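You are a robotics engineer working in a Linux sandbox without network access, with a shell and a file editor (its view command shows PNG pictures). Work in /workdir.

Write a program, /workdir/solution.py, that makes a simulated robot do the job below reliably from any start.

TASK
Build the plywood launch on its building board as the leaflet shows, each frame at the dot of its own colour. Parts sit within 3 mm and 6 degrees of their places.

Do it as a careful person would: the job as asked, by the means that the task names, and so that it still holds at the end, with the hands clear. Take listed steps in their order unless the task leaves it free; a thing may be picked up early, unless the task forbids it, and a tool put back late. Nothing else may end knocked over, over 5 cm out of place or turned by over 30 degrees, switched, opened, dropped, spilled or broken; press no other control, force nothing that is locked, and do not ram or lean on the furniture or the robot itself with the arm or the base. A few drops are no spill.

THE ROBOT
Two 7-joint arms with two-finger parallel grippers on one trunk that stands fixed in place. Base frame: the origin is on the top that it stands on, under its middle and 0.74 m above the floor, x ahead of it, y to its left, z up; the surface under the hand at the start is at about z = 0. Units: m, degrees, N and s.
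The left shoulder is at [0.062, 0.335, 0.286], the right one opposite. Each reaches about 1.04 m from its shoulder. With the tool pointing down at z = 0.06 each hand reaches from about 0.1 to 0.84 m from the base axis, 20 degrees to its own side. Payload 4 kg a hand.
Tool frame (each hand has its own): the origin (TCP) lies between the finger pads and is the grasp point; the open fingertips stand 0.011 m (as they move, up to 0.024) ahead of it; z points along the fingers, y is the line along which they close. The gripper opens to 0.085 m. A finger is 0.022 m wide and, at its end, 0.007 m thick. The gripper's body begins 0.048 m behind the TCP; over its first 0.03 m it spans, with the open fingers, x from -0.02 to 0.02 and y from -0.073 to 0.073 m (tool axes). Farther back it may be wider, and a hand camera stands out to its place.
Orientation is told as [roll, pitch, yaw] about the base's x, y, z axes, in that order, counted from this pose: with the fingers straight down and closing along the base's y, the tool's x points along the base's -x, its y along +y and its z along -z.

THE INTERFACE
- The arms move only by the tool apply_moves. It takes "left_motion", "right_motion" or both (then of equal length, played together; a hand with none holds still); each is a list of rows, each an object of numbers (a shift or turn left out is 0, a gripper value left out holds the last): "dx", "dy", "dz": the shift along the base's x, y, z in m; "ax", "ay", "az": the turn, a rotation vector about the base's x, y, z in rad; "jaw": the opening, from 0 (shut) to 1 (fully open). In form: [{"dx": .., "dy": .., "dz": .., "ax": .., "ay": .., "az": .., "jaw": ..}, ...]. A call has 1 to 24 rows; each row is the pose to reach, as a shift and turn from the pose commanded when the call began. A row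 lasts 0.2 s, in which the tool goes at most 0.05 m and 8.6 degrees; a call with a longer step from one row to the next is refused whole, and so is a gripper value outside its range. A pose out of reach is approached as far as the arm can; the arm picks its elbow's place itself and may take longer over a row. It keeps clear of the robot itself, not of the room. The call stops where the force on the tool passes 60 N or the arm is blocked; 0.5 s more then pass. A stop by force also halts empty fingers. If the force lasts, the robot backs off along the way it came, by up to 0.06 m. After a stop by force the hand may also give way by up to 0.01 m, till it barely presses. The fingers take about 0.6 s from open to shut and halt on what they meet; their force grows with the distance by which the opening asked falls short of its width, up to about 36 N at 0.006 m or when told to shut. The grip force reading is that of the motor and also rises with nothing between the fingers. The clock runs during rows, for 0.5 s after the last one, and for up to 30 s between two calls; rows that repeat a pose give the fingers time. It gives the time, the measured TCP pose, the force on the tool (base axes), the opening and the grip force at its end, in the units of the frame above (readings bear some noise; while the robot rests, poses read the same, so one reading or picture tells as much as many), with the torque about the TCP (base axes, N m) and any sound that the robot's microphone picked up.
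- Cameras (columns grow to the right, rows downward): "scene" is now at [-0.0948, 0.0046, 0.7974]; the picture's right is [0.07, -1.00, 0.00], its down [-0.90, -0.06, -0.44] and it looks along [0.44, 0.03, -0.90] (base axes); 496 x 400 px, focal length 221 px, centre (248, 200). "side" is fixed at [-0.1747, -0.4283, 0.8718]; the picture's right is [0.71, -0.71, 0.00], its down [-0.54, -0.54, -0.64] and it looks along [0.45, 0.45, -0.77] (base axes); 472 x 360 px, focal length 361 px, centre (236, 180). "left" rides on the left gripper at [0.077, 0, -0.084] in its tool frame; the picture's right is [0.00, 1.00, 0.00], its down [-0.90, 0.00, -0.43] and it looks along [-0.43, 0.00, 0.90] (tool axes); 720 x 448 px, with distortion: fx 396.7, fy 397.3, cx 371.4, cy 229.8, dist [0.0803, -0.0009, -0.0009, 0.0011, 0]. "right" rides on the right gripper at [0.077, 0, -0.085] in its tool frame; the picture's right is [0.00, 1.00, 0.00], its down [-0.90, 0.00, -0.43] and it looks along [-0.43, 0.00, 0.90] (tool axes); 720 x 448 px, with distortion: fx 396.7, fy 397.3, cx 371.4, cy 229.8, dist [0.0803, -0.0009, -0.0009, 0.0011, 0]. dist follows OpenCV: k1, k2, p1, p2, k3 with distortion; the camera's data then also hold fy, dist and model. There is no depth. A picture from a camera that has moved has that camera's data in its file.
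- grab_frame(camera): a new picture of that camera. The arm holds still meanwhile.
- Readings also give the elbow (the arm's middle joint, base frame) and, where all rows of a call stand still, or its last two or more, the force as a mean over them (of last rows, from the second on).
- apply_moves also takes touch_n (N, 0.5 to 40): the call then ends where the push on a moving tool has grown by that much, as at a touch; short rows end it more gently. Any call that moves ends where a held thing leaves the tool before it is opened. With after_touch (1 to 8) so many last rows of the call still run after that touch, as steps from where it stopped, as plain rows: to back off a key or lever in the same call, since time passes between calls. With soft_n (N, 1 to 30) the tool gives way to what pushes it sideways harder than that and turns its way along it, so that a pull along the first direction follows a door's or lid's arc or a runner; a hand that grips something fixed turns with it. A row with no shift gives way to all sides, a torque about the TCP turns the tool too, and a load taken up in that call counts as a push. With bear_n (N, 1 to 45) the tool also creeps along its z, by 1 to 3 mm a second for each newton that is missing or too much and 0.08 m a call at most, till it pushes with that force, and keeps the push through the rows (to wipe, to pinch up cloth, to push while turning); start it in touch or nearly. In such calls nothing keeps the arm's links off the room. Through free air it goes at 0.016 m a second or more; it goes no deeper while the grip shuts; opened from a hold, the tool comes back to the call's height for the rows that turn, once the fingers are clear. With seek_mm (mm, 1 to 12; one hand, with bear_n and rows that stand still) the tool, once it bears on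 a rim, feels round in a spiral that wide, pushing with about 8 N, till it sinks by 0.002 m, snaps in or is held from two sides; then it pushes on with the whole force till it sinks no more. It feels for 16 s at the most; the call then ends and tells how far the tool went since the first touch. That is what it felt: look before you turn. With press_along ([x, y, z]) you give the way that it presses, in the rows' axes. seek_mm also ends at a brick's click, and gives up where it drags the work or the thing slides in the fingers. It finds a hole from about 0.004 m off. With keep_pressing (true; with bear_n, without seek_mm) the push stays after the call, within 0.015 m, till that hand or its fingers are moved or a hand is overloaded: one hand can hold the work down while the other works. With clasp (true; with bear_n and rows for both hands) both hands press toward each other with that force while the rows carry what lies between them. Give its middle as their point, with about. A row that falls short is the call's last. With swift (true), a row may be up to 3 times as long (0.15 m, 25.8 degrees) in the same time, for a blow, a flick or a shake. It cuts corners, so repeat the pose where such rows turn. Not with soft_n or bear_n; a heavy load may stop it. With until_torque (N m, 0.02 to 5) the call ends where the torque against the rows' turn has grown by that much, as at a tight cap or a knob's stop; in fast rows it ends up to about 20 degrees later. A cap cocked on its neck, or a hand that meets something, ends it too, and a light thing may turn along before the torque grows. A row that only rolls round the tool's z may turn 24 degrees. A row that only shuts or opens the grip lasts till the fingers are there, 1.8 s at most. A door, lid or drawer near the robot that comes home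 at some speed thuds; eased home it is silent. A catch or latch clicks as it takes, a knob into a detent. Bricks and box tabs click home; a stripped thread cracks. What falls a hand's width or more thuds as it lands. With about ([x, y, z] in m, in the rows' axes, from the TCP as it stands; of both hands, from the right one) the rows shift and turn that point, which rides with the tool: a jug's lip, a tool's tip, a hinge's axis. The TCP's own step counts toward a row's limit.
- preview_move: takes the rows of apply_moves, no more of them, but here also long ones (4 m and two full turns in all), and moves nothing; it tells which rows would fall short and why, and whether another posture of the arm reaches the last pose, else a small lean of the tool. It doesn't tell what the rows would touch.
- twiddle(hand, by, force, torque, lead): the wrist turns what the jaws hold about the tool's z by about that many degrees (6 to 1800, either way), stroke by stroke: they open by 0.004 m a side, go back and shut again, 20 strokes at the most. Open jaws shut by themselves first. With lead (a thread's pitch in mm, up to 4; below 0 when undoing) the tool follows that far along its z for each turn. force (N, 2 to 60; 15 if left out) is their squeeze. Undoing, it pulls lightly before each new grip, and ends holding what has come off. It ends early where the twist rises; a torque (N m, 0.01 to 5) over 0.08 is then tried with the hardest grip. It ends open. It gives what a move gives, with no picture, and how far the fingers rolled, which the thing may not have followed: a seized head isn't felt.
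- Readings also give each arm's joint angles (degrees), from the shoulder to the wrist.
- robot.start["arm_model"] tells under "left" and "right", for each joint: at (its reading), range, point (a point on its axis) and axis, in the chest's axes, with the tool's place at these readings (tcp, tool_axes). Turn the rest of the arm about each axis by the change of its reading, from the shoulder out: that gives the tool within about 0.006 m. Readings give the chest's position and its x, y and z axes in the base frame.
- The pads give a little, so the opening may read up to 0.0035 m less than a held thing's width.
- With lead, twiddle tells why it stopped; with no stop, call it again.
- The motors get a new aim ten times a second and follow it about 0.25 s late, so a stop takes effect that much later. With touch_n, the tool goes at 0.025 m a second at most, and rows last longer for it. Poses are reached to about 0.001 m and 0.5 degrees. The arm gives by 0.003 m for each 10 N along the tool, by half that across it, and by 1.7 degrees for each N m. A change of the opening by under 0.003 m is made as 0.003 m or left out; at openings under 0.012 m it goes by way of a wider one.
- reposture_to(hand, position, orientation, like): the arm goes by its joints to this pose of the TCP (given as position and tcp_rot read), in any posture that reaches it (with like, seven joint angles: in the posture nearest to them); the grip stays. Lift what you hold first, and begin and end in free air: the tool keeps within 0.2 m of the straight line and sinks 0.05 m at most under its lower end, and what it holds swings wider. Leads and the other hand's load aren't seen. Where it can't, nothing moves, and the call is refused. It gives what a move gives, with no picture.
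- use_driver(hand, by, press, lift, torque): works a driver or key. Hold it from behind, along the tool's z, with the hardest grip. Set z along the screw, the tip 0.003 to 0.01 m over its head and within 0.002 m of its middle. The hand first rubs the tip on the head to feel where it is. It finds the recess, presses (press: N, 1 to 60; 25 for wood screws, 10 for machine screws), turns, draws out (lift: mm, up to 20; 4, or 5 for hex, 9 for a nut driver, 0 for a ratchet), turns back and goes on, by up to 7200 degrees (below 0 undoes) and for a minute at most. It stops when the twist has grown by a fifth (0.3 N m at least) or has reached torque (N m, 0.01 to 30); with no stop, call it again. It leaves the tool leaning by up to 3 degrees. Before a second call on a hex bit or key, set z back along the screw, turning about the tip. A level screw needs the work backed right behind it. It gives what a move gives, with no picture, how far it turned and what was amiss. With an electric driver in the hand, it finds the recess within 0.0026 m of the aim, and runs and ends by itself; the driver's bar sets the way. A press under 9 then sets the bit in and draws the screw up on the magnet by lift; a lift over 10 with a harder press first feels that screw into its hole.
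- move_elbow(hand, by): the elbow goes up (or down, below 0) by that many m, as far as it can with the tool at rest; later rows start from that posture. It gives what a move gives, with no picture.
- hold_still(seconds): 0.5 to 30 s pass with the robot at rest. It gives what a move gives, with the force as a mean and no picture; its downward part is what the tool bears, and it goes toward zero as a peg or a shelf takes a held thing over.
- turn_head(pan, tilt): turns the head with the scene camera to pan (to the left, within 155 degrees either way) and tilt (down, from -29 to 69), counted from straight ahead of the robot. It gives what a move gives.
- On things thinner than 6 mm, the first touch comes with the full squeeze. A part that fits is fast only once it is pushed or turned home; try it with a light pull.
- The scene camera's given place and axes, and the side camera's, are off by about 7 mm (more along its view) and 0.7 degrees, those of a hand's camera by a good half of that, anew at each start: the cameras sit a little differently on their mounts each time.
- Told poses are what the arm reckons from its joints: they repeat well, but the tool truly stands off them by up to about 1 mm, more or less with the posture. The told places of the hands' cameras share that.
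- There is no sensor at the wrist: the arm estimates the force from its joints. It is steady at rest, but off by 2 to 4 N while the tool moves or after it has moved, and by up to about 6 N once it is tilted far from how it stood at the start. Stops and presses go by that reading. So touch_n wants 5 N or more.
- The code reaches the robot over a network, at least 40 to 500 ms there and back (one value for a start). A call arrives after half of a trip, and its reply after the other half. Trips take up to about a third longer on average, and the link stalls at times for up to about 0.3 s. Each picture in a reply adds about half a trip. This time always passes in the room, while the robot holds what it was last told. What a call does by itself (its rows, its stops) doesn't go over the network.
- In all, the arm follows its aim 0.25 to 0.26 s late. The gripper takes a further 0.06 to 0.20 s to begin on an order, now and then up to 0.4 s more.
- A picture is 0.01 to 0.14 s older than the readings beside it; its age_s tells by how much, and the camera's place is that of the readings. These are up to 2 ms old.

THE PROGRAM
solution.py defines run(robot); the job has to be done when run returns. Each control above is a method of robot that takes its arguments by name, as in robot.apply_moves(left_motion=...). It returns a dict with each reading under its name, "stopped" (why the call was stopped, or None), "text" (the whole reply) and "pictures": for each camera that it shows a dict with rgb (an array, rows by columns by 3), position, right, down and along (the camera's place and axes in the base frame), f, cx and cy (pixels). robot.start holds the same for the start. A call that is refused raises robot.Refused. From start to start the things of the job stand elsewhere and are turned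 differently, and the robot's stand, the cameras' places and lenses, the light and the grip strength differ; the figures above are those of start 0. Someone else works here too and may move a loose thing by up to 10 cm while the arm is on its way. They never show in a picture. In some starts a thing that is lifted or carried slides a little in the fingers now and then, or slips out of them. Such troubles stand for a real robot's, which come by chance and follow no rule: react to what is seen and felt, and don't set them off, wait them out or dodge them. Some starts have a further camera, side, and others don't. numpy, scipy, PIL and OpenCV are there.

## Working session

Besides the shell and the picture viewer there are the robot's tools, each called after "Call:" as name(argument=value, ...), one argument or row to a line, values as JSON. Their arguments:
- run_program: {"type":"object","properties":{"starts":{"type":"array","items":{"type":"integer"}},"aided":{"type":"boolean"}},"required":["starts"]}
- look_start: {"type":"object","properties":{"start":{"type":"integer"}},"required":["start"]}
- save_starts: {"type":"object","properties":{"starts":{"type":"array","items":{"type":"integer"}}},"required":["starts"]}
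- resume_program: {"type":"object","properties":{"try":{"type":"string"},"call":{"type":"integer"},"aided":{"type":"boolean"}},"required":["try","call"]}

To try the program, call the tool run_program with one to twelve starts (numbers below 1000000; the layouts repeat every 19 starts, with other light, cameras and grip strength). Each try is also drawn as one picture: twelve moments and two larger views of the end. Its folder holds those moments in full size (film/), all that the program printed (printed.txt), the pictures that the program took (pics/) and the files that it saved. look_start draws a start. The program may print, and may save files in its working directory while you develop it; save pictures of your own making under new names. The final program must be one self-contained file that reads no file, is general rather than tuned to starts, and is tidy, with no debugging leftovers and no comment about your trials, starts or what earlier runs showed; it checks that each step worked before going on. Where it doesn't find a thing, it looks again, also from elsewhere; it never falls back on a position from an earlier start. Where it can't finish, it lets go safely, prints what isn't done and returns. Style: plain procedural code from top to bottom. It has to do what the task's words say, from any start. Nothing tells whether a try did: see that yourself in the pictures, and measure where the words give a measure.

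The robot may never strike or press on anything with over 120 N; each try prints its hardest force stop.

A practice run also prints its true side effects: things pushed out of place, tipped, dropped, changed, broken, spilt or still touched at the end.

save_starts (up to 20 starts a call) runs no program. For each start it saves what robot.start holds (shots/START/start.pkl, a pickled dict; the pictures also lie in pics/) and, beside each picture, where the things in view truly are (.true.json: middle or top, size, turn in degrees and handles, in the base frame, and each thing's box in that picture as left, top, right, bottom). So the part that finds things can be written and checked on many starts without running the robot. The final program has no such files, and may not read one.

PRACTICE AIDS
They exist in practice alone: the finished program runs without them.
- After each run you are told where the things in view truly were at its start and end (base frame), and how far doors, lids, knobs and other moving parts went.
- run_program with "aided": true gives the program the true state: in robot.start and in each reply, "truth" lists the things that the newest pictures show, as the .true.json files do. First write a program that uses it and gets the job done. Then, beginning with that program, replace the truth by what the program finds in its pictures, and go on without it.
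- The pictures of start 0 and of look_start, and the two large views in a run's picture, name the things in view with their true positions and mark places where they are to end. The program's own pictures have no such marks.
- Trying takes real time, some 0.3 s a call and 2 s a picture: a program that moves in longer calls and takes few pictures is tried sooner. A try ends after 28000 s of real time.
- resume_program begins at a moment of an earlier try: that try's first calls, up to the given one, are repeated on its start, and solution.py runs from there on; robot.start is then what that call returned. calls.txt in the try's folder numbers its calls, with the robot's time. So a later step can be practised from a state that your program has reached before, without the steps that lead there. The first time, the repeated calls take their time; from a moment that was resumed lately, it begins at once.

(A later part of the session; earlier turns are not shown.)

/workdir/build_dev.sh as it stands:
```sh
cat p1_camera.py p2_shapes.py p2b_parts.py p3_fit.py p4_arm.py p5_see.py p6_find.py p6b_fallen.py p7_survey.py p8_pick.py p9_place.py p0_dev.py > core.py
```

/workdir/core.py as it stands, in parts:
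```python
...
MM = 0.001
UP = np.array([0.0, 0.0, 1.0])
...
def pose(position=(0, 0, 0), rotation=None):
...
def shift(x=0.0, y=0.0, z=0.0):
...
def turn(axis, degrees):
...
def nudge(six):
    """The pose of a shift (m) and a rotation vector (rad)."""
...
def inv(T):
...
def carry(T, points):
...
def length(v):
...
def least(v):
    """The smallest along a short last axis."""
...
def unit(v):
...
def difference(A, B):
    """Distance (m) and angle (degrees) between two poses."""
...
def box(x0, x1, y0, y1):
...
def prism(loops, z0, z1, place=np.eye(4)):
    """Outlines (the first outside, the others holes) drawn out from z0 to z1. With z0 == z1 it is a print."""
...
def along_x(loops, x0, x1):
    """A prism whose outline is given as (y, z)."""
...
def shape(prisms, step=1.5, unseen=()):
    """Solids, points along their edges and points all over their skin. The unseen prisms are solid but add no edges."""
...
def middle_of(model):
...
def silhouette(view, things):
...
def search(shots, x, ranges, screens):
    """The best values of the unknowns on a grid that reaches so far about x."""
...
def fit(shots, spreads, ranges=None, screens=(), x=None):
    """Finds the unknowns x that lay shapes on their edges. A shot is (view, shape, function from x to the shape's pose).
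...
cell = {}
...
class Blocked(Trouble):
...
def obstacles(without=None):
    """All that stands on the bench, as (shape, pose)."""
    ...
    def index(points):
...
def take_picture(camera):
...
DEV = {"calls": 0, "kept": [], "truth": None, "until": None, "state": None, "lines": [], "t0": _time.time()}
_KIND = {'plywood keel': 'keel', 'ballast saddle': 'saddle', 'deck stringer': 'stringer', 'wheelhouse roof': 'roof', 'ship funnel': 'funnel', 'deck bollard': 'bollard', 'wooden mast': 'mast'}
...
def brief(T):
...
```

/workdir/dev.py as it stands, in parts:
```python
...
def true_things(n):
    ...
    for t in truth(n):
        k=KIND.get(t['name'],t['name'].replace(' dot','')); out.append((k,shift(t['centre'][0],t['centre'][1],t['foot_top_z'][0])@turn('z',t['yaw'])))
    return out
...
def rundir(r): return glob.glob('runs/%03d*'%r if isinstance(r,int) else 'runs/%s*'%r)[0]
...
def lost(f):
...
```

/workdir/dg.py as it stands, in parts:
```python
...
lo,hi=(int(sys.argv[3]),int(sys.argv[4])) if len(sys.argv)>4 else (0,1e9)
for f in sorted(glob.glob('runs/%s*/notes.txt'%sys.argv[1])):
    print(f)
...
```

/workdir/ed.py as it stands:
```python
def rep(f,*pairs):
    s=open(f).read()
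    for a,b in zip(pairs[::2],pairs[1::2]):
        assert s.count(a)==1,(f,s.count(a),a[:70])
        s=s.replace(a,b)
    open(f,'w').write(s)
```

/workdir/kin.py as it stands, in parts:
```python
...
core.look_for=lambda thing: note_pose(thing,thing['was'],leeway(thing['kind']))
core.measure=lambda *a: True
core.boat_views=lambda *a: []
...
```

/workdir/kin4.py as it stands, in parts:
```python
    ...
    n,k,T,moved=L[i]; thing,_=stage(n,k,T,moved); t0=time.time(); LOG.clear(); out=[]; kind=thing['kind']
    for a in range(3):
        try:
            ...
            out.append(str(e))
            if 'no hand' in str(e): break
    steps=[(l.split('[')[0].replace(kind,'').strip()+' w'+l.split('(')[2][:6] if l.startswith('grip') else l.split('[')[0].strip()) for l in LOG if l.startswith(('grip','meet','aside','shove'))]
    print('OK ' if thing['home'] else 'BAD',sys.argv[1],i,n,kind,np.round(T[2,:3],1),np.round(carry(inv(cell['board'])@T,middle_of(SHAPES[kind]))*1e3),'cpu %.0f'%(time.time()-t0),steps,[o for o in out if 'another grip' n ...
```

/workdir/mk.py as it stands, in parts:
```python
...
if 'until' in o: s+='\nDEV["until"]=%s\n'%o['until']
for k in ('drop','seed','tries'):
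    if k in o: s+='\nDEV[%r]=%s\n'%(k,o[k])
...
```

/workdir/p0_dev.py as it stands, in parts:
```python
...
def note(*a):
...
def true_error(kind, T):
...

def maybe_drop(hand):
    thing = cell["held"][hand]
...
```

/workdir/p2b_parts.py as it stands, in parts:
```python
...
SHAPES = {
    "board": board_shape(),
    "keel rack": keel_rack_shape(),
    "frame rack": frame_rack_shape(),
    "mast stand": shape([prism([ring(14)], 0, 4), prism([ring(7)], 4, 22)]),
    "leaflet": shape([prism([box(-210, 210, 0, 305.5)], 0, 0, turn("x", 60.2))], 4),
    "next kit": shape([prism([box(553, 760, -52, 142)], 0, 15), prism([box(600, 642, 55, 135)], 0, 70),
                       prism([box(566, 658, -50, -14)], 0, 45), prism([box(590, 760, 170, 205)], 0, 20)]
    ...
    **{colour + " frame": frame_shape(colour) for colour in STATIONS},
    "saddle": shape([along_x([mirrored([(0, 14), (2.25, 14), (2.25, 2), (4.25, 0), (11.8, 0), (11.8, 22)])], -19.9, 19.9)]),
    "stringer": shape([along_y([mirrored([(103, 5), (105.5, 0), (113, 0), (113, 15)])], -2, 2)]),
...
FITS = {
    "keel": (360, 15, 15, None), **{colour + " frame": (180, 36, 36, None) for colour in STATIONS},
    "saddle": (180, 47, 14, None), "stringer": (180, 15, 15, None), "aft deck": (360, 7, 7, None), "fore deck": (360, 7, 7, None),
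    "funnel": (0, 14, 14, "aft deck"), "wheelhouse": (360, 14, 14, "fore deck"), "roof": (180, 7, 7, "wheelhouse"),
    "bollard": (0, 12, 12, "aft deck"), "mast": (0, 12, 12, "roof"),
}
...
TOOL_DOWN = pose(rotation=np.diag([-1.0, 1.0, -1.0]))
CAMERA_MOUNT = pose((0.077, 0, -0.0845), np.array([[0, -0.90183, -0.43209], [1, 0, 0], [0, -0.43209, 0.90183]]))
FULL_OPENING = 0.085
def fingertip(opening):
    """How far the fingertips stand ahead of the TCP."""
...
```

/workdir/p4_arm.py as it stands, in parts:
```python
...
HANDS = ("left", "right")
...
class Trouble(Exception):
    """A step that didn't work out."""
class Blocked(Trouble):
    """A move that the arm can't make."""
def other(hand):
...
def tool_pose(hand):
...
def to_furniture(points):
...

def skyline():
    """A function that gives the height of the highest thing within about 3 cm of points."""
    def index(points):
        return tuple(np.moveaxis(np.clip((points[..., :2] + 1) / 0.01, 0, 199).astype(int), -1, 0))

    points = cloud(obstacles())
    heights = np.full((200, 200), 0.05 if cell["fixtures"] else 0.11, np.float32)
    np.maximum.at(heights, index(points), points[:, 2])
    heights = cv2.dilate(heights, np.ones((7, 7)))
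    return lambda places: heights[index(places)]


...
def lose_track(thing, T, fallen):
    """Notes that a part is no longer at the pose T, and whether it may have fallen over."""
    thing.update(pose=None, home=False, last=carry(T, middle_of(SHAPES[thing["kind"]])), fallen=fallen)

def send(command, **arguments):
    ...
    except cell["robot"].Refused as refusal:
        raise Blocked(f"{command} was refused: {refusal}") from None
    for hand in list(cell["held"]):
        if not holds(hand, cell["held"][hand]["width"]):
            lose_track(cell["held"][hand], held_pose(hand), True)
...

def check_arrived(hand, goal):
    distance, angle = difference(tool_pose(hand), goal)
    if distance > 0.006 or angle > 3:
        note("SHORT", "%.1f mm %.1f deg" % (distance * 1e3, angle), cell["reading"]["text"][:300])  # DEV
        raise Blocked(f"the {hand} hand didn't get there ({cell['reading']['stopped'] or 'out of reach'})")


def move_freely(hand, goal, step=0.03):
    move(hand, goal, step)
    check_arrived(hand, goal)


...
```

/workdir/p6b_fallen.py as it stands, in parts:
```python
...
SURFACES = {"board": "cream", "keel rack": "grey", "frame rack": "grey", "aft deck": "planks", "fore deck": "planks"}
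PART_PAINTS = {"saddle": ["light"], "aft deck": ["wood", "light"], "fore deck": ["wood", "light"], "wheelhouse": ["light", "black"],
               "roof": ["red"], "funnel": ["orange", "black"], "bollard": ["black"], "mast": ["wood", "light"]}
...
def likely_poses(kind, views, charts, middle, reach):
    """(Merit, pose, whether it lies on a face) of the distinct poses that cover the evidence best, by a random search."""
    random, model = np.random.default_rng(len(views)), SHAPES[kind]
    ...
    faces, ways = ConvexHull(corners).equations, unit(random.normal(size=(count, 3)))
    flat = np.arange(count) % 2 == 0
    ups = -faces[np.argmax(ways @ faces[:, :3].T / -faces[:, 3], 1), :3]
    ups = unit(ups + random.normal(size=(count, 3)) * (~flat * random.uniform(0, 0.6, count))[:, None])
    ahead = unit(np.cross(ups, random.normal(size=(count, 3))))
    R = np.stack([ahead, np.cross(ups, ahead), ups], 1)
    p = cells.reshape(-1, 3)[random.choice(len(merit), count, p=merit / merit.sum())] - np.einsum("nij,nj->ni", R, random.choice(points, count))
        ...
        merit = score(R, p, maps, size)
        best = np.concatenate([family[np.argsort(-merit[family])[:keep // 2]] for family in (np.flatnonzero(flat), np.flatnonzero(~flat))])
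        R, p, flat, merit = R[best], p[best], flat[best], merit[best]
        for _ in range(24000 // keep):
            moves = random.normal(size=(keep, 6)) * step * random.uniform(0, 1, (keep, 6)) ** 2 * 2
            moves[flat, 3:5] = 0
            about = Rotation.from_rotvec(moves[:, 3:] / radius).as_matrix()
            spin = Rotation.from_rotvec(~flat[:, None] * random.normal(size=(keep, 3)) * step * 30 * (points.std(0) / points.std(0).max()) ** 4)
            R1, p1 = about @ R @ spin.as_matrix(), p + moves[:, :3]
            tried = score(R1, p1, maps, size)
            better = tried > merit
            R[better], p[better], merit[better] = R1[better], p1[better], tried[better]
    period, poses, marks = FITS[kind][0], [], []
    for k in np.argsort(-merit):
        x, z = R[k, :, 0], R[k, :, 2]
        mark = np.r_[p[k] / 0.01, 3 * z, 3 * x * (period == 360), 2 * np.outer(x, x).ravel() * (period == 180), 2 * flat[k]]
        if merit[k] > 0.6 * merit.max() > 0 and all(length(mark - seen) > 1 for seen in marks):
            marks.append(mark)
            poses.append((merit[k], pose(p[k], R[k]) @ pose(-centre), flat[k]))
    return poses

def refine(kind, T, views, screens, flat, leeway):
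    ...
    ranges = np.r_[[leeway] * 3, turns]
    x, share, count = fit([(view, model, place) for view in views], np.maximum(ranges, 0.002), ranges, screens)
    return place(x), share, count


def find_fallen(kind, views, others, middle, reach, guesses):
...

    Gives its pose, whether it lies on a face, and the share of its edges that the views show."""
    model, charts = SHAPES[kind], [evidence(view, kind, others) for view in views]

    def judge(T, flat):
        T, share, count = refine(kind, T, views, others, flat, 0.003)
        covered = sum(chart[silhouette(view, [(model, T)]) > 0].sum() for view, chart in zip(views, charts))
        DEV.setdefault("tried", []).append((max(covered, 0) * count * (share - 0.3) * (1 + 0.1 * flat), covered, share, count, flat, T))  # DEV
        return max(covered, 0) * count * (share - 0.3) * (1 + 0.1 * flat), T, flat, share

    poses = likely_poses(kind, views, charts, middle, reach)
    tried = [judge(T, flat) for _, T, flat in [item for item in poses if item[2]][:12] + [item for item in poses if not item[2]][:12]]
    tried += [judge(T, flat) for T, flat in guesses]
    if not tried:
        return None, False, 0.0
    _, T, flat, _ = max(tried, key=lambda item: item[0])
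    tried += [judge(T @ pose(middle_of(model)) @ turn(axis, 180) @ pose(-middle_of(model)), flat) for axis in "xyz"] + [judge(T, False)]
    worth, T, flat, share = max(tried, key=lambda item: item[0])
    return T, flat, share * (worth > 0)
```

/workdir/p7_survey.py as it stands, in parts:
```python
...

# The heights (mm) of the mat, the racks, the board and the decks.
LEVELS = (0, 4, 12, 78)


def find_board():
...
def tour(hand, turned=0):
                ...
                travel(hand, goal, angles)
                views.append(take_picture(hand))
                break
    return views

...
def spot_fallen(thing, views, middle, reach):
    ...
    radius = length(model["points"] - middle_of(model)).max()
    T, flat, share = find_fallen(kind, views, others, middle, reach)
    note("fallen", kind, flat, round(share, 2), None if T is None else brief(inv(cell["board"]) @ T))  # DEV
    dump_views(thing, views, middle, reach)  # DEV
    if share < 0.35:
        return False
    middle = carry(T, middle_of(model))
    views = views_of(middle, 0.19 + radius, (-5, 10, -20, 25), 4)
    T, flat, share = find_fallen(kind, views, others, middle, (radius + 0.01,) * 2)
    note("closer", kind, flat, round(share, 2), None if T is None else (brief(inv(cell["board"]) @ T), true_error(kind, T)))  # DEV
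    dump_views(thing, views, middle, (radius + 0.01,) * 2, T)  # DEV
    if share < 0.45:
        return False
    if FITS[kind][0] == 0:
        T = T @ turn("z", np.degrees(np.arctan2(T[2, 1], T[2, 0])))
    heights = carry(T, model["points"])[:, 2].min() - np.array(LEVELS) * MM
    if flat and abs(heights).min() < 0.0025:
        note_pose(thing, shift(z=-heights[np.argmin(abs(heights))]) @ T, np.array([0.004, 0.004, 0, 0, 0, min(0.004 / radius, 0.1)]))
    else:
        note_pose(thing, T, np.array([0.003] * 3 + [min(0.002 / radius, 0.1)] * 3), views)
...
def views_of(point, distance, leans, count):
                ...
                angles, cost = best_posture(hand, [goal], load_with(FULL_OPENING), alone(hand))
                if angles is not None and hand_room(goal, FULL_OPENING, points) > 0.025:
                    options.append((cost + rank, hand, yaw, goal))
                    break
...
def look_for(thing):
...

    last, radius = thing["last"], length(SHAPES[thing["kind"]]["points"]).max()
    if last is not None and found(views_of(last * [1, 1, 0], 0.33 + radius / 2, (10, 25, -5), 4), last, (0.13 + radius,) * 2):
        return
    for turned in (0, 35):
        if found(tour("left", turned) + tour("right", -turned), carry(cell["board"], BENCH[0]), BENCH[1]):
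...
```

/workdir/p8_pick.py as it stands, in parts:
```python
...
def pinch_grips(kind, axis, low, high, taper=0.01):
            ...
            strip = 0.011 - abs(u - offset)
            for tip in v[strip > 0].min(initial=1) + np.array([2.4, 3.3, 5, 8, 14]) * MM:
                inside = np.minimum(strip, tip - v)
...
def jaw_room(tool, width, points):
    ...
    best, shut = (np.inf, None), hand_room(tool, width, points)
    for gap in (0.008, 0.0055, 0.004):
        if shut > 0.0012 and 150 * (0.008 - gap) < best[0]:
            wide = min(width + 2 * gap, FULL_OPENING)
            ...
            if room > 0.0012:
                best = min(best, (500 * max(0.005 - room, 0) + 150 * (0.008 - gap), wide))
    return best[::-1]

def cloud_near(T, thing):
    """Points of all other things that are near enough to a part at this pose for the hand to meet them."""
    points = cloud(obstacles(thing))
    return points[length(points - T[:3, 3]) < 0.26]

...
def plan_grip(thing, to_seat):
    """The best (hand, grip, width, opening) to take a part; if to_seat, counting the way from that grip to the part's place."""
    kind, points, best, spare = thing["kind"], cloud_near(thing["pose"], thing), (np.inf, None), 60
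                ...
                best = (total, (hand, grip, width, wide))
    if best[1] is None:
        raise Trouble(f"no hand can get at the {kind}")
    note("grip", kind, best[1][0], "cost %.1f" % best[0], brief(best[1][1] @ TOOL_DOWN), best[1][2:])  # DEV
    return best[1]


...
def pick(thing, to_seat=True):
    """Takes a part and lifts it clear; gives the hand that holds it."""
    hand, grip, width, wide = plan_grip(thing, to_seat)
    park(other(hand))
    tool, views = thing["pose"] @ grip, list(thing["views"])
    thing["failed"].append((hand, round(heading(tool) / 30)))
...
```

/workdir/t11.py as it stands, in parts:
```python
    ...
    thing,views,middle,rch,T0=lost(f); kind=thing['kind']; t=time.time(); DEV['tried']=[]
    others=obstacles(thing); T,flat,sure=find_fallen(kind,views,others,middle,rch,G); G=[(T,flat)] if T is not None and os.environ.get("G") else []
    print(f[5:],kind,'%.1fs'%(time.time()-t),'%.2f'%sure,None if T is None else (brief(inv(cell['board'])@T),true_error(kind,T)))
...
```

View /workdir/view/a.png

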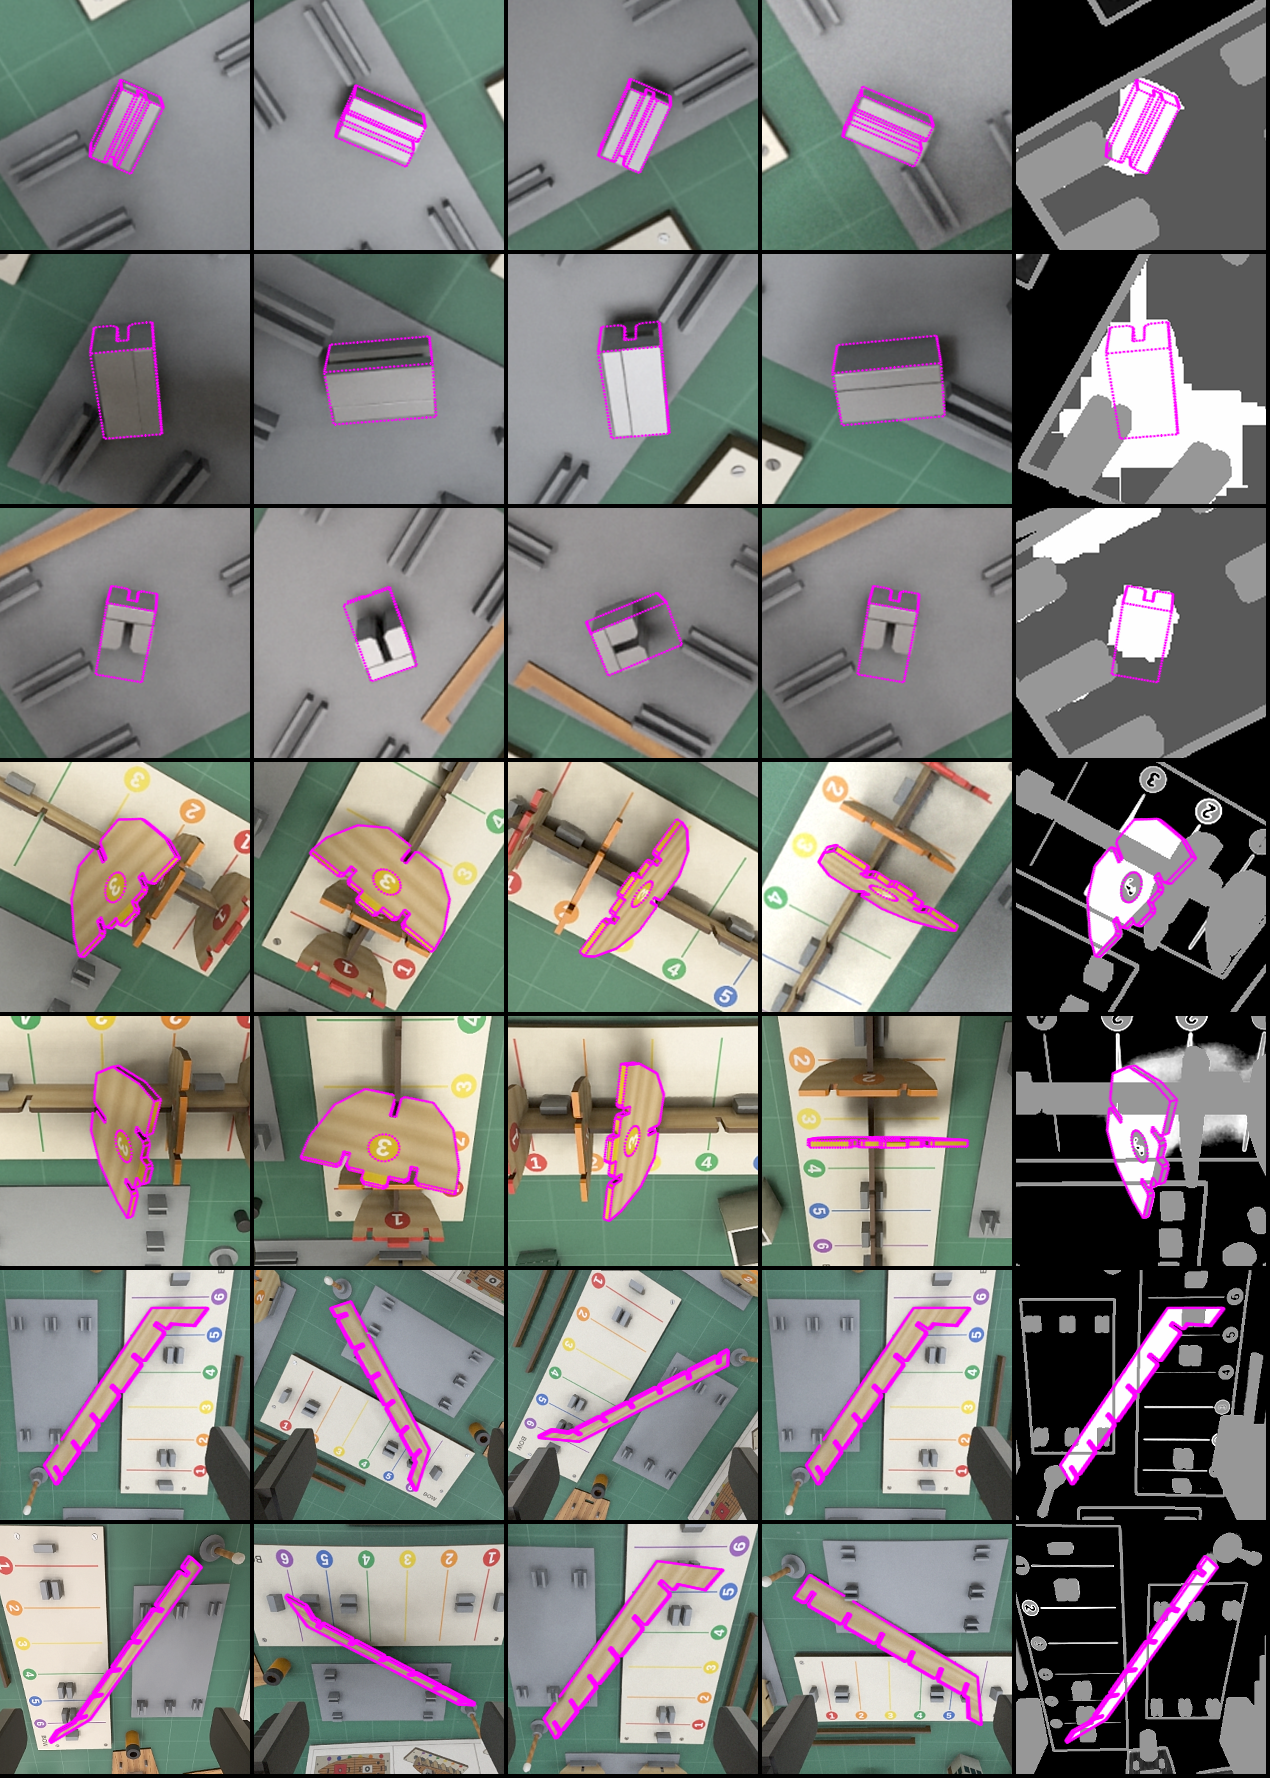

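```bash
cd /workdir && python3 - <<'E'
from ed import rep
rep('p2b_parts.py','''(11.8, 0), (11.8, 22)])], -19.9, 19.9)]),''','''(11.8, 0), (11.8, 22)])], -19.9, 19.9),
                     prism([box(-19.9, 19.9, -11.8, 11.8)], 14, 14)]),''')
rep('p6b_fallen.py',
'''    """(Merit, pose, whether it lies on a face) of the distinct poses that cover the evidence best, by a random search."""''',
'''    """(Pose, whether it lies on a face) of the distinct poses that cover the evidence best, by a random search.

    They are kept in families: the leaning ones, and one for each side that may be up."""''',
'''    flat = np.arange(count) % 2 == 0
    ups = -faces[np.argmax(ways @ faces[:, :3].T / -faces[:, 3], 1), :3]
    ups = unit(ups + random.normal(size=(count, 3)) * (~flat * random.uniform(0, 0.6, count))[:, None])
''','''    ups = -faces[np.argmax(ways @ faces[:, :3].T / -faces[:, 3], 1), :3]
    family = (np.arange(count) % 2) * (1 + np.argmax(np.c_[ups, -ups], 1))
    ups = unit(ups + random.normal(size=(count, 3)) * ((family == 0) * random.uniform(0, 0.6, count))[:, None])
''',
'''        best = np.concatenate([family[np.argsort(-merit[family])[:keep // 2]] for family in (np.flatnonzero(flat), np.flatnonzero(~flat))])
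        R, p, flat, merit = R[best], p[best], flat[best], merit[best]
        for _ in range(24000 // keep):
            moves = random.normal(size=(keep, 6)) * step * random.uniform(0, 1, (keep, 6)) ** 2 * 2
            moves[flat, 3:5] = 0
''','''        order = np.argsort(-merit)
        best = np.concatenate([order[family[order] == k][:keep // (6 if k else 2)] for k in range(7)])
        R, p, family, merit = R[best], p[best], family[best], merit[best]
        for _ in range(24000 // keep):
            moves = random.normal(size=(len(p), 6)) * step * random.uniform(0, 1, (len(p), 6)) ** 2 * 2
            moves[family > 0, 3:5] = 0
''',
'''            spin = Rotation.from_rotvec(~flat[:, None] * random.normal(size=(keep, 3)) * step * 30 * (points.std(0) / points.std(0).max()) ** 4)
            R1, p1 = about @ R @ spin.as_matrix(), p + moves[:, :3]
''','''            spin = (family == 0)[:, None] * random.normal(size=p.shape) * step * 30 * (points.std(0) / points.std(0).max()) ** 4
            R1, p1 = about @ R @ Rotation.from_rotvec(spin).as_matrix(), p + moves[:, :3]
''',
'''    period, poses, marks = FITS[kind][0], [], []
''','''    period, poses, marks, quota = FITS[kind][0], [], [], [12] + [5] * 6
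''',
'''(period == 180), 2 * flat[k]]
        if merit[k] > 0.6 * merit.max() > 0 and all(length(mark - seen) > 1 for seen in marks):
            marks.append(mark)
            poses.append((merit[k], pose(p[k], R[k]) @ pose(-centre), flat[k]))
''','''(period == 180), 2 * (family[k] > 0)]
        if merit[k] > 0.5 * merit.max() > 0 and quota[family[k]] and all(length(mark - seen) > 1 for seen in marks):
            quota[family[k]] -= 1
            marks.append(mark)
            poses.append((pose(p[k], R[k]) @ pose(-centre), family[k] > 0))
''',
'''    x, share, count = fit([(view, model, place) for view in views], np.maximum(ranges, 0.002), ranges, screens)
    return place(x), share, count
''','''    found = place(fit([(view, model, place) for view in views], np.maximum(ranges, 0.002), ranges, screens)[0])
    shares, counts = np.array([fit([(view, model, lambda x: pose(x) @ found)], [0.0005] * 3, None, screens)[1:] for view in views]).T
    return found, shares @ counts / max(counts.sum(), 1), counts.sum()
''')
s=open('p6b_fallen.py').read(); i=s.index('    def judge(T, flat):')
s=s[:i]+'''    def judge(T, flat):
        T, share, count = refine(kind, T, views, others, flat, 0.003)
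        covered = sum(chart[silhouette(view, [(model, T)]) > 0].sum() for view, chart in zip(views, charts))
        worth = max(covered, 1) * count * max(share - 0.3, 0) ** 2 * (1 + 0.1 * flat)
        DEV.setdefault("tried", []).append((worth, covered, share, count, flat, T))  # DEV
        return worth, T, flat, share * (covered > 0)

    tried = [judge(T, flat) for T, flat in likely_poses(kind, views, charts, middle, reach) + guesses]
    if not tried:
        return None, False, 0.0
    _, T, flat, _ = max(tried, key=lambda item: item[0])
    size, centre = np.ptp(model["points"], axis=0), pose(middle_of(model))
    for k, axis in enumerate("xyz"):
        square = np.ptp(np.delete(size, k)) < 0.007
        tried += [judge(T @ centre @ turn(axis, angle) @ inv(centre), flat) for angle in ((90, 180, 270) if square else (180,))]
    return max(tried + [judge(T, False)], key=lambda item: item[0])[1:]
'''
open('p6b_fallen.py','w').write(s)
E
cat > t16.py <<'E'
"""all dumps: first stage then seeded second"""
from dev import *
import sys,time,re
def terr(kind,T):
    t=DEV['truth']; t=t.get('things') if isinstance(t,dict) else t
    import core
    c=[x for x in t or [] if core._KIND.get(x['name'],x['name'].replace(' dot',''))==kind]
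    if not c: return 'no truth'
    P=carry(T,SHAPES[kind]['points']); m=carry(T,middle_of(SHAPES[kind])); x=min(c,key=lambda x:length(np.array(x['centre'])-m))
    return 'err %s z %s'%(np.round((np.array(x['centre'])-m)*1e3),np.round((np.array(x['foot_top_z'])-[P[:,2].min(),P[:,2].max()])*1e3,1))
for a in sys.argv[1:]:
    r,ns=a.split(':'); d=rundir(r); L=[l.split()[2] for l in open(d+'/notes.txt') if re.match(r' *\d+ +\d+ (fallen|closer) ',l)]; G=[]
    for n in ([int(k) for k in ns.split(',')] if ns else range(1,len(L)+1)):
        thing,views,middle,rch,T0=lost(d+'/lost_%d.pkl'%n); kind=thing['kind']; t=time.time(); DEV['tried']=[]
        T,flat,share=find_fallen(kind,views,obstacles(thing),middle,rch,G if L[n-1]=='closer' else []); G=[(T,flat)] if T is not None else []
        print(r[-2:],n,L[n-1],kind,'%.0fs'%(time.time()-t),'%.2f'%share,flat,None if T is None else (brief(inv(cell['board'])@T)+' '+terr(kind,T)),flush=True)
E
sh build_dev.sh; export OMP_NUM_THREADS=1; (python3 t16.py 018_start62:1,2,3,4,7,8,9,10,11,12,13,14 018_start63:1,2,3,4,9,10,11,12,13 > /tmp/a1.txt 2>&1 & python3 t16.py 018_start60: 018_start59:18,19,24,25 > /tmp/a2.txt 2>&1; wait); cat /tmp/a1.txt /tmp/a2.txt
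```

```text
62 1 fallen keel 27s 0.93 False [125.3 121.9 23.7 | -92.8 -1.8 -41.3] err [-0. -1.  1.] z [-1.1  1.6]
62 2 closer keel 26s 0.77 False [125.4 121.6 23.4 | -92.0 -2.0 -41.2] err [ 0. -1.  1.] z [-0.8  1.5]
62 3 fallen red frame 11s 0.81 False [-54.4 -94.6 6.0 | -51.2 -75.2 -91.9] err [1. 0. 0.] z [-4.6  2.3]
62 4 closer red frame 14s 0.82 False [-55.7 -93.6 6.7 | 54.3 74.6 91.4] err [ 0. -1. -0.] z [-5.   1.3]
62 7 fallen yellow frame 12s 0.87 False [5.0 61.3 16.0 | 35.6 81.7 75.8] err [ 1. -0.  0.] z [-2.   0.8]
62 8 closer yellow frame 10s 0.76 False [4.9 62.2 16.7 | 42.8 81.9 83.1] err [-0. -1. -0.] z [-2.4  0.3]
62 9 fallen blue frame 13s 0.84 True [-0.5 96.5 27.1 | 77.7 0.1 173.6] err [ 1. -1.  0.] z [-9.3  1.2]
62 10 closer blue frame 16s 0.84 True [-0.4 97.1 28.2 | -77.8 0.0 -6.4] err [ 1. -1. -1.] z [-10.4   0.1]
62 11 fallen purple frame 9s 0.80 False [-146.3 -6.6 4.2 | -0.5 -8.5 0.3] err [ 1. -0. -0.] z [0.1 0.2]
62 12 closer purple frame 11s 0.82 False [-147.3 -6.3 4.6 | 0.5 8.1 -179.9] err [ 1. -1. -1.] z [-0.2 -0.2]
62 13 fallen saddle 10s 0.72 False [-87.1 81.9 14.4 | -88.4 1.2 126.2] err [1. 0. 1.] z [1.8 0.8]
62 14 closer saddle 14s 0.83 True [-87.3 82.6 16.4 | 90.1 -0.1 -54.3] err [ 1.  0. -0.] z [-0.5 -0.2]
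63 1 fallen keel 18s 0.86 False [140.3 58.9 17.1 | 79.9 5.4 26.8] err [-0.  1. -1.] z [-2.7  4.2]
63 2 closer keel 23s 0.87 False [140.2 59.1 17.5 | 81.4 5.6 26.8] err [-0.  1. -0.] z [-2.8  4.4]
63 3 fallen orange frame 10s 0.89 True [66.2 45.0 13.9 | 67.8 -89.9 125.7] err [-0.  1.  0.] z [ 0.1 -0. ]
63 4 closer orange frame 10s 0.86 True [66.3 44.6 14.2 | 100.9 90.0 114.6] err [-0.  1. -0.] z [-0.2 -0.3]
63 9 fallen saddle 14s 0.76 False [-238.9 168.9 -1.2 | -0.4 0.5 131.8] err [0. 1. 1.] z [1.4 0.9]
63 10 closer saddle 17s 0.73 False [-239.2 169.1 -0.4 | -0.0 -0.5 131.6] err [0. 1. 0.] z [0.5 0.1]
63 11 fallen saddle 14s 0.70 True [-218.8 218.5 -1.0 | 0.0 -0.0 124.8] err [1. 0. 1.] z [0.9 0.9]
63 12 closer saddle 16s 0.73 True [-218.7 218.3 -0.5 | -0.0 0.1 -55.3] err [1. 0. 0.] z [0.5 0.4]
63 13 fallen saddle 12s 0.73 False [-144.2 76.3 23.5 | 64.9 89.1 25.5] err [-0.  1.  0.] z [0.5 0.2]
60 1 fallen keel 24s 0.83 False [132.1 96.8 10.3 | 44.6 -2.5 -32.8] err [0. 2. 1.] z [0.8 0.4]
60 2 closer keel 25s 0.85 False [132.1 97.0 10.5 | 44.6 -2.6 -32.9] err [-0.  2.  0.] z [ 0.8 -0. ]
60 3 fallen keel 17s 0.82 True [17.6 -149.7 0.2 | -0.0 0.0 -179.8] err [-1.  1. -0.] z [-0.2 -0.2]
60 4 closer keel 20s 0.87 True [17.7 -149.4 1.0 | 0.1 -0.1 -179.9] err [-1.  1. -1.] z [-0.9 -1.2]
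60 5 fallen purple frame 7s 0.87 False [266.9 97.3 10.4 | 82.3 -59.4 -73.8] err [-0.  1.  0.] z [-3.3  1. ]
60 6 closer purple frame 11s 0.84 False [266.6 97.1 10.3 | 82.6 -58.8 -74.4] err [-0.  1.  0.] z [-2.9  1. ]
60 7 fallen stringer 11s 0.99 False [67.0 -129.3 2.3 | -82.4 0.1 -165.2] err [-1.  1. -1.] z [-0.1 -2.6]
60 8 closer stringer 13s 0.97 False [67.0 -129.4 1.9 | -89.1 0.3 -165.3] err [-1.  1. -0.] z [ 0.5 -0.7]
60 9 fallen aft deck 17s 0.88 True [382.8 132.3 0.6 | 0.0 -0.1 7.1] err [-0.  1. -0.] z [-0.6 -0.2]
60 10 closer aft deck 20s 0.85 True [382.5 132.2 -0.2 | -0.1 -0.1 6.9] err [0. 1. 0.] z [0.2 0.5]
60 11 fallen fore deck 15s 0.90 True [305.7 165.4 2.0 | -0.0 -0.5 142.1] err [-0.  2.  1.] z [-1.3  3.4]
60 12 closer fore deck 18s 0.88 True [305.5 165.3 1.6 | -0.0 -0.8 142.1] err [-0.  2.  1.] z [-0.4  3.8]
60 13 fallen wheelhouse 19s 0.84 True [225.2 -118.5 -0.9 | 0.0 0.0 3.9] err [-0.  1.  1.] z [0.8 0.8]
60 14 closer wheelhouse 28s 0.88 True [224.5 -118.1 0.3 | 0.1 -0.0 3.7] err [-1.  1. -0.] z [-0.3 -0.4]
60 15 fallen roof 11s 0.93 True [354.1 -53.9 0.3 | 0.0 -0.0 61.7] err [ 0.  1. -0.] z [-0.4  0.1]
60 16 closer roof 20s 0.82 True [353.7 -53.3 0.9 | -0.2 0.2 -118.4] err [-0.  1. -1.] z [-0.9 -0.6]
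60 17 fallen bollard 12s 0.80 True [522.4 154.4 1.6 | -0.0 0.0 -47.5] no truth
60 18 closer bollard 14s 0.84 True [522.1 154.5 0.3 | -0.0 0.0 -47.3] no truth
59 18 fallen saddle 14s 0.69 False [-14.3 -125.5 0.8 | -1.1 1.7 156.4] err [ 1. -1. -1.] z [-0.1 -1.7]
59 19 closer saddle 15s 0.70 True [-14.2 -125.2 0.7 | -0.0 0.1 156.8] err [ 1. -0. -1.] z [-0.7 -0.7]
59 24 fallen saddle 19s 0.74 False [185.4 94.8 26.1 | 168.1 5.2 -155.6] err [ 2. -1. -0.] z [-0.5 -0.3]
59 25 closer saddle 21s 0.77 False [186.4 96.2 25.0 | 170.3 5.2 -155.8] err [1. 0. 1.] z [0.4 1.3]
```

```bash
cd /workdir && python3 - <<'E'
from ed import rep
rep('p6b_fallen.py','''    Gives its pose, whether it lies on a face, and the share of its edges that the views show."""''','''    Gives its pose and the share of its edges that the views show."""''',
'''likely_poses(kind, views, charts, middle, reach) + guesses]
    if not tried:
        return None, False, 0.0
''','''likely_poses(kind, views, charts, middle, reach) + [(T, False) for T in guesses]]
''',
'''    return max(tried + [judge(T, False)], key=lambda item: item[0])[1:]
''','''    _, T, _, share = max(tried + [judge(T, False)], key=lambda item: item[0])
    return T, share


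def laid_flat(kind, T):
    """The pose at which a part lies with a face on a level surface, if there is one very near this pose."""
    points = carry(T, SHAPES[kind]["points"])
    normals, centre = ConvexHull(points).equations[:, :3], pose(points.mean(0))
    down = normals[np.argmin(normals[:, 2])]
    laid = centre @ nudge(np.r_[0, 0, 0, np.cross(down, -UP)]) @ inv(centre)
    drops = np.array(LEVELS) * MM - carry(laid, points)[:, 2].min()
    laid = shift(z=drops[np.argmin(abs(drops))]) @ laid
    return laid @ T if length(carry(laid, points) - points).max() < 0.0022 else None
''',
'''PART_PAINTS = {''','''LEVELS = (0, 4, 12, 78)  # The heights (mm) of the mat, the racks, the board and the decks.
PART_PAINTS = {''')
rep('p7_survey.py','''
# The heights (mm) of the mat, the racks, the board and the decks.
LEVELS = (0, 4, 12, 78)
''','',
'''    T, flat, share = find_fallen(kind, views, others, middle, reach)
    note("fallen", kind, flat, round(share, 2), None if T is None else brief(inv(cell["board"]) @ T))  # DEV
''','''    T, share = find_fallen(kind, views, others, middle, reach, [T for T in (thing["last"], seat_of(thing)) if T is not None])
    note("fallen", kind, round(share, 2), brief(inv(cell["board"]) @ T))  # DEV
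''',
'''    if share < 0.35:
''','''    if share < 0.45:
''',
'''    T, flat, share = find_fallen(kind, views, others, middle, (radius + 0.01,) * 2)
    note("closer", kind, flat, round(share, 2), None if T is None else (brief(inv(cell["board"]) @ T), true_error(kind, T)))  # DEV
''','''    T, share = find_fallen(kind, views, others, middle, (radius + 0.01,) * 2, [T])
    note("closer", kind, laid_flat(kind, T) is not None, round(share, 2), brief(inv(cell["board"]) @ T), true_error(kind, T))  # DEV
''',
'''    if share < 0.45:
        return False
    if FITS''','''    if share < 0.55:
        return False
    if FITS''',
'''    heights = carry(T, model["points"])[:, 2].min() - np.array(LEVELS) * MM
    if flat and abs(heights).min() < 0.0025:
        note_pose(thing, shift(z=-heights[np.argmin(abs(heights))]) @ T, np.array([0.004, 0.004, 0, 0, 0, min(0.004 / radius, 0.1)]))
''','''    if laid_flat(kind, T) is not None:
        note_pose(thing, laid_flat(kind, T), np.array([0.004, 0.004, 0, 0, 0, min(0.004 / radius, 0.1)]))
''',
'''                if angles is not None and hand_room(goal, FULL_OPENING, points) > 0.025:
                    options''','''                sight = np.linspace(carry(goal @ CAMERA_MOUNT, (0, 0, 0)), point, 30)[:-3]
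                if angles is not None and hand_room(goal, FULL_OPENING, points) > 0.025 and to_furniture(sight).min() > 0.005:
                    options''',
'''        views.append(take_picture(hand))
    if not views:''','''        views.append(take_picture(hand))
        views[-1]["screens"] += [(SHAPES["leaflet stand"], T) for T in cell["leaflets"]]
    if not views:''',
'''    last, radius = thing["last"], length(SHAPES[thing["kind"]]["points"]).max()
    if last is not None and found(views_of(last * [1, 1, 0], 0.33 + radius / 2, (10, 25, -5), 4), last, (0.13 + radius,) * 2):
        return
''','''    model = SHAPES[thing["kind"]]
    if thing["last"] is not None:
        last, radius = carry(thing["last"], middle_of(model)), length(model["points"]).max()
        if found(views_of(last * [1, 1, 0], 0.33 + radius / 2, (10, 25, -5), 4), last, (0.13 + radius,) * 2):
            return
''')
rep('p2b_parts.py','''    "next kit":''','''    "leaflet stand": shape([], unseen=[along_x([[(0, 0), (152, 265), (304, 0)]], -210, 210)]),
    "next kit":''')
rep('p4_arm.py','''last=carry(T, middle_of(SHAPES[thing["kind"]])), fallen''','''last=T, fallen''',
'''    for hand in list(cell["held"]):
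        if not holds(''','''    if "left the tool" in (cell["reading"]["stopped"] or ""):
        note("LEFT", cell["reading"]["stopped"])  # DEV
        cell["reading"] = cell["robot"].hold_still(seconds=1)
    for hand in list(cell["held"]):
        if not holds(''',
'''        raise Blocked(f"{command} was refused: {refusal}") from None
''','''        note("refusal", str(refusal)[:200])  # DEV
        raise Blocked(f"{command} was refused: {refusal}") from None
''',
'''def check_arrived(hand, goal):
    distance, angle = difference(tool_pose(hand), goal)
    if distance > 0.006 or angle > 3:
        note("SHORT", "%.1f mm %.1f deg" % (distance * 1e3, angle), cell["reading"]["text"][:300])  # DEV
        raise Blocked(f"the {hand} hand didn't get there ({cell['reading']['stopped'] or 'out of reach'})")


def move_freely(hand, goal, step=0.03):
    move(hand, goal, step)
    check_arrived(hand, goal)
''','''def arrived(hand, goal):
    distance, angle = difference(tool_pose(hand), goal)
    return distance < 0.006 and angle < 3


def check_arrived(hand, goal):
    if not arrived(hand, goal):
        note("SHORT", "%.3f m %.1f deg" % difference(tool_pose(hand), goal), cell["reading"][hand + "_wrist_force"])  # DEV
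        raise Blocked(f"the {hand} hand didn't get there ({cell['reading']['stopped'] or 'it fell short'})")


def move_freely(hand, goal, step=0.03):
    """A move through free air; if it falls short with nothing pushing on the hand, it is made good once."""
    reading = move(hand, goal, step)
    if not arrived(hand, goal) and not reading["stopped"] and length(np.array(reading[hand + "_wrist_force"])) < 10:
        move(hand, goal, step)
    check_arrived(hand, goal)
''',
'''def skyline():
    """A function that gives the height of the highest thing within about 3 cm of points."""
    def index(points):
        return tuple(np.moveaxis(np.clip((points[..., :2] + 1) / 0.01, 0, 199).astype(int), -1, 0))

    points = cloud(obstacles())
    heights = np.full((200, 200), 0.05 if cell["fixtures"] else 0.11, np.float32)
    np.maximum.at(heights, index(points), points[:, 2])
    heights = cv2.dilate(heights, np.ones((7, 7)))
    return lambda places: heights[index(places)]
''','''def relief(things, step, spread):
    """A function that gives the height of the things under points, on a grid of this step; each is spread by so many cells."""
    def index(points):
        return tuple(np.moveaxis(np.clip((points[..., :2] + 1) / step, 0, len(heights) - 1).astype(int), -1, 0))

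    points, heights = cloud(things), np.zeros((round(2 / step),) * 2, np.float32)
    np.maximum.at(heights, index(points), points[:, 2])
    heights = cv2.erode(cv2.dilate(heights, np.ones((2 * spread + 5,) * 2)), np.ones((5, 5)))
    return lambda places: heights[index(places)]


def skyline():
    """A function that gives the height that the hands keep above when they travel."""
    heights = relief(obstacles(), 0.01, 3)
    return lambda places: np.maximum(heights(places), 0.05 if cell["fixtures"] else 0.11)
''')
rep('p8_pick.py','np.array([2.4, 3.3, 5, 8, 14])','np.array([2.4, 3.3, 4.2, 6, 9, 14])',
'for gap in (0.008, 0.0055, 0.004):','for gap in (0.008, 0.0055, 0.004, 0.0025):',
'''        if shut > 0.0012 and 150 * (0.008 - gap) < best[0]:''','''        if shut > 0.0012 and 0.005 / gap - 0.625 < best[0]:''',
'''500 * max(0.005 - room, 0) + 150 * (0.008 - gap), wide))''','''500 * max(0.005 - room, 0) + 0.005 / gap - 0.625, wide))''',
'''def cloud_near(T, thing):
    """Points of all other things that are near enough to a part at this pose for the hand to meet them."""
    points = cloud(obstacles(thing))
''','''def cloud_near(T, thing):
    """Points of all other things near a part at this pose. The board and the racks are lowered, as fingertips may graze them."""
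    points = np.r_[cloud(cell["fixtures"]) - 0.002 * UP, cloud(known_things(thing))]
''',
'''    """The best (hand, grip, width, opening) to take a part; if to_seat, counting the way from that grip to the part's place."""''',
'''    """The cost and the best (hand, grip, width, opening) to take a part; if to_seat, counting the way on to its place."""''',
'''    if best[1] is None:
        raise Trouble(f"no hand can get at the {kind}")
    note("grip", kind, best[1][0], "cost %.1f" % best[0], brief(best[1][1] @ TOOL_DOWN), best[1][2:])  # DEV
    return best[1]
''','''    if best[1]:  # DEV
        note("grip", kind, best[1][0], "cost %.1f" % best[0], brief(best[1][1] @ TOOL_DOWN), "w %.1f %.1f" % (best[1][2] / MM, best[1][3] / MM))  # DEV
    return best


# ---------------------------------------------------------------- sliding a part into the open

def slides(thing):
    """(Cost, shift) of the ways that a lying part can slide; those that leave it on level ground with room about it cost least."""
    heights, own = relief(obstacles(thing), 0.002, 0), carry(thing["pose"], SHAPES[thing["kind"]]["skin"])
    about = np.concatenate([own[::len(own) // 60] + carry(turn("z", yaw), (gap, 0, 0)) for yaw in range(0, 360, 45) for gap in (0.008, 0.018)])
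    sunk = (own[:, 2] < heights(own) - 0.002).sum()
    for yaw in range(0, 360, 20):
        for distance in np.arange(0.005, 0.11, 0.005):
            way = carry(turn("z", yaw), (distance, 0, 0))
            if (own[:, 2] < heights(own + way) - 0.002).sum() > 1.2 * sunk + 2:
                break
            walls = np.minimum(to_furniture(about + way), np.minimum(*[to_robot(about + way, hand, alone(hand)) for hand in HANDS]))
            rise = heights(about + way) - np.median(heights(own + way))
            if distance > 0.008:
                yield 30 * np.mean((rise > 0.002) + 0.2 * (rise < -0.002) + np.clip(1 - walls / 0.12, 0, 2) / 2) + 10 * distance, way


def fingertip_poses(thing):
    """(Cost, pose) of the shut hand with its fingertips on top of a lying part."""
    own = carry(thing["pose"], SHAPES[thing["kind"]]["skin"])
    for point in [own.mean(0)] + list(own[::len(own) // 12]):
        for yaw, lean in itertools.product(range(0, 360, 45), (0, 25, -25, 45, -45)):
            tool = upright(point, yaw, lean) @ shift(z=-fingertip(0) - 0.06)
            for _ in range(8):
                tool = tool @ shift(z=hand_room(tool, 0, own, 0.03))
            tips = carry(tool, (0, 0, fingertip(0)))
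            if length(own - tips).min() < 0.008:
                yield 60 * length((tips - own.mean(0))[:2]) + abs(lean) / 20, tool


def plan_slide(thing):
    """The hand, its pose, its posture and the shift that best bring a part into the open; somewhat shuffled from try to try."""
    points, random = cloud(obstacles(thing)), np.random.default_rng(len(thing["failed"]))
    tools = [(cost, tool) for cost, tool in fingertip_poses(thing) if hand_room(tool, 0, points) > 0.001]
    options = [(cost + more + random.uniform(0, 2), way, tool) for cost, way in slides(thing) for more, tool in tools]
    for _, way, tool in sorted(options, key=lambda option: option[0])[:1500]:
        path = [tool @ shift(z=-0.06), tool, pose(way / 2) @ tool, pose(way) @ tool, pose(way) @ tool @ shift(z=-0.06)]
        if all(hand_room(T, 0, points) > 0.001 for T in path):
            for hand in HANDS:
                angles = best_posture(hand, path, load_with(0), alone(hand))[0]
                if angles is not None:
                    return hand, tool, angles, way
    return None


def slide(thing, hand, tool, angles, way):
    """Presses lightly on a part with the shut fingers and draws it along."""
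    note("shove", thing["kind"], hand, brief(inv(cell["board"]) @ tool @ TOOL_DOWN), np.round(cell["board"][:3, :3].T @ way * 1e3))  # DEV
    park(other(hand))
    set_opening(hand, 0)
    travel(hand, tool @ shift(z=-0.06), angles)
    move_freely(hand, tool @ shift(z=-0.006))
    thing["failed"].append(None)
    lose_track(thing, pose(way) @ thing["pose"], True)
    move(hand, tool @ shift(z=0.004), 0.001, touch_n=5)
    note("  touched", cell["reading"]["stopped"], brief(inv(tool) @ tool_pose(hand)), cell["reading"][hand + "_wrist_force"])  # DEV
    move(hand, pose(way) @ tool_pose(hand), 0.005, bear_n=5, press_along=[0, 0, -1])
    note("  slid", cell["reading"]["stopped"], brief(inv(pose(way) @ tool) @ tool_pose(hand)), cell["reading"][hand + "_wrist_force"])  # DEV
    move_freely(hand, tool_pose(hand) @ shift(z=-0.06))
''',
'''    hand, grip, width, wide = plan_grip(thing, to_seat)
    park(other(hand))
''','''    cost, choice = plan_grip(thing, to_seat)
    sliding = plan_slide(thing) if cost > 25 or force_slide(thing) else None
    if sliding:
        slide(thing, *sliding)
        raise Trouble(f"the {thing['kind']} lay badly and was slid along")
    if choice is None:
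        lose_track(thing, thing["pose"], True)
        raise Trouble(f"no hand can get at the {thing['kind']}")
    hand, grip, width, wide = choice
    park(other(hand))
''')
rep('p0_dev.py','''def maybe_drop(hand):''','''def force_slide(thing):
    if DEV.get("slide") and thing["fallen"] and not thing.get("slid"):
        thing["slid"] = True
        return True


def maybe_drop(hand):''')
rep('mk.py',"('drop','seed','tries')","('drop','seed','tries','slide')")
rep('kin.py',"core.measure=","""_sl=core.slide
def sl(thing,hand,tool,angles,way):
    _sl(thing,hand,tool,angles,way)
    if 'rest' in DEV:
        T=inv(cell['board'])@thing['was']; c=inner_points(SHAPES[thing['kind']],2000,np.random.default_rng(0)).mean(0); thing['was']=DEV['rest'](thing['kind'],carry(T,c)[:2],T[:3,:3],np.random.default_rng(0))
core.slide=sl
core.measure=""")
rep('kin4.py',"for a in range(3):","DEV['rest']=rest\n    for a in range(6):","""            if 'no hand' in str(e): break""","""            if 'no hand' in str(e) or time.time()-t0>200: break""",
"""' w'+l.split('(')[2][:6] if""","""' w'+l.split(' w ')[1][:4] if""","if 'another grip' not in o]","if 'another grip' not in o and 'slid along' not in o]")
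rep('t11.py','T,flat,sure=find_fallen(kind,views,others,middle,rch,G); G=[(T,flat)] if T is not None and os.environ.get("G") else []','T,sure=find_fallen(kind,views,others,middle,rch,G or [seat_of(thing)]); G=[T] if os.environ.get("G") else []')
E
sh build_dev.sh; export OMP_NUM_THREADS=1; (timeout 560 python3 kin4.py 1 17 18 21 23 35 40 > /tmp/k1.txt 2>&1 & timeout 560 python3 kin4.py 2 2 8 16 > /tmp/k2.txt 2>&1; wait); cat /tmp/k1.txt /tmp/k2.txt
```

```text
Traceback (most recent call last):
  File "/workdir/kin4.py", line 9, in <module>
    if not thing['home']: build(thing)
                          ~~~~~^^^^^^^
  File "/workdir/core.py", line 2159, in build
    hand = pick(thing)
  File "/workdir/core.py", line 1820, in pick
    cost, choice = plan_grip(thing, to_seat)
                   ~~~~~~~~~^^^^^^^^^^^^^^^^
  File "/workdir/kin.py", line 50, in pg
    r=_pg(*a,**k); cell['robot'].width=r[2]; return r
                                       ~^^^
IndexError: tuple index out of range
Traceback (most recent call last):
  File "/workdir/kin4.py", line 9, in <module>
    if not thing['home']: build(thing)
                          ~~~~~^^^^^^^
  File "/workdir/core.py", line 2159, in build
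    hand = pick(thing)
  File "/workdir/core.py", line 1820, in pick
    cost, choice = plan_grip(thing, to_seat)
                   ~~~~~~~~~^^^^^^^^^^^^^^^^
  File "/workdir/kin.py", line 50, in pg
    r=_pg(*a,**k); cell['robot'].width=r[2]; return r
                                       ~^^^
IndexError: tuple index out of range
```

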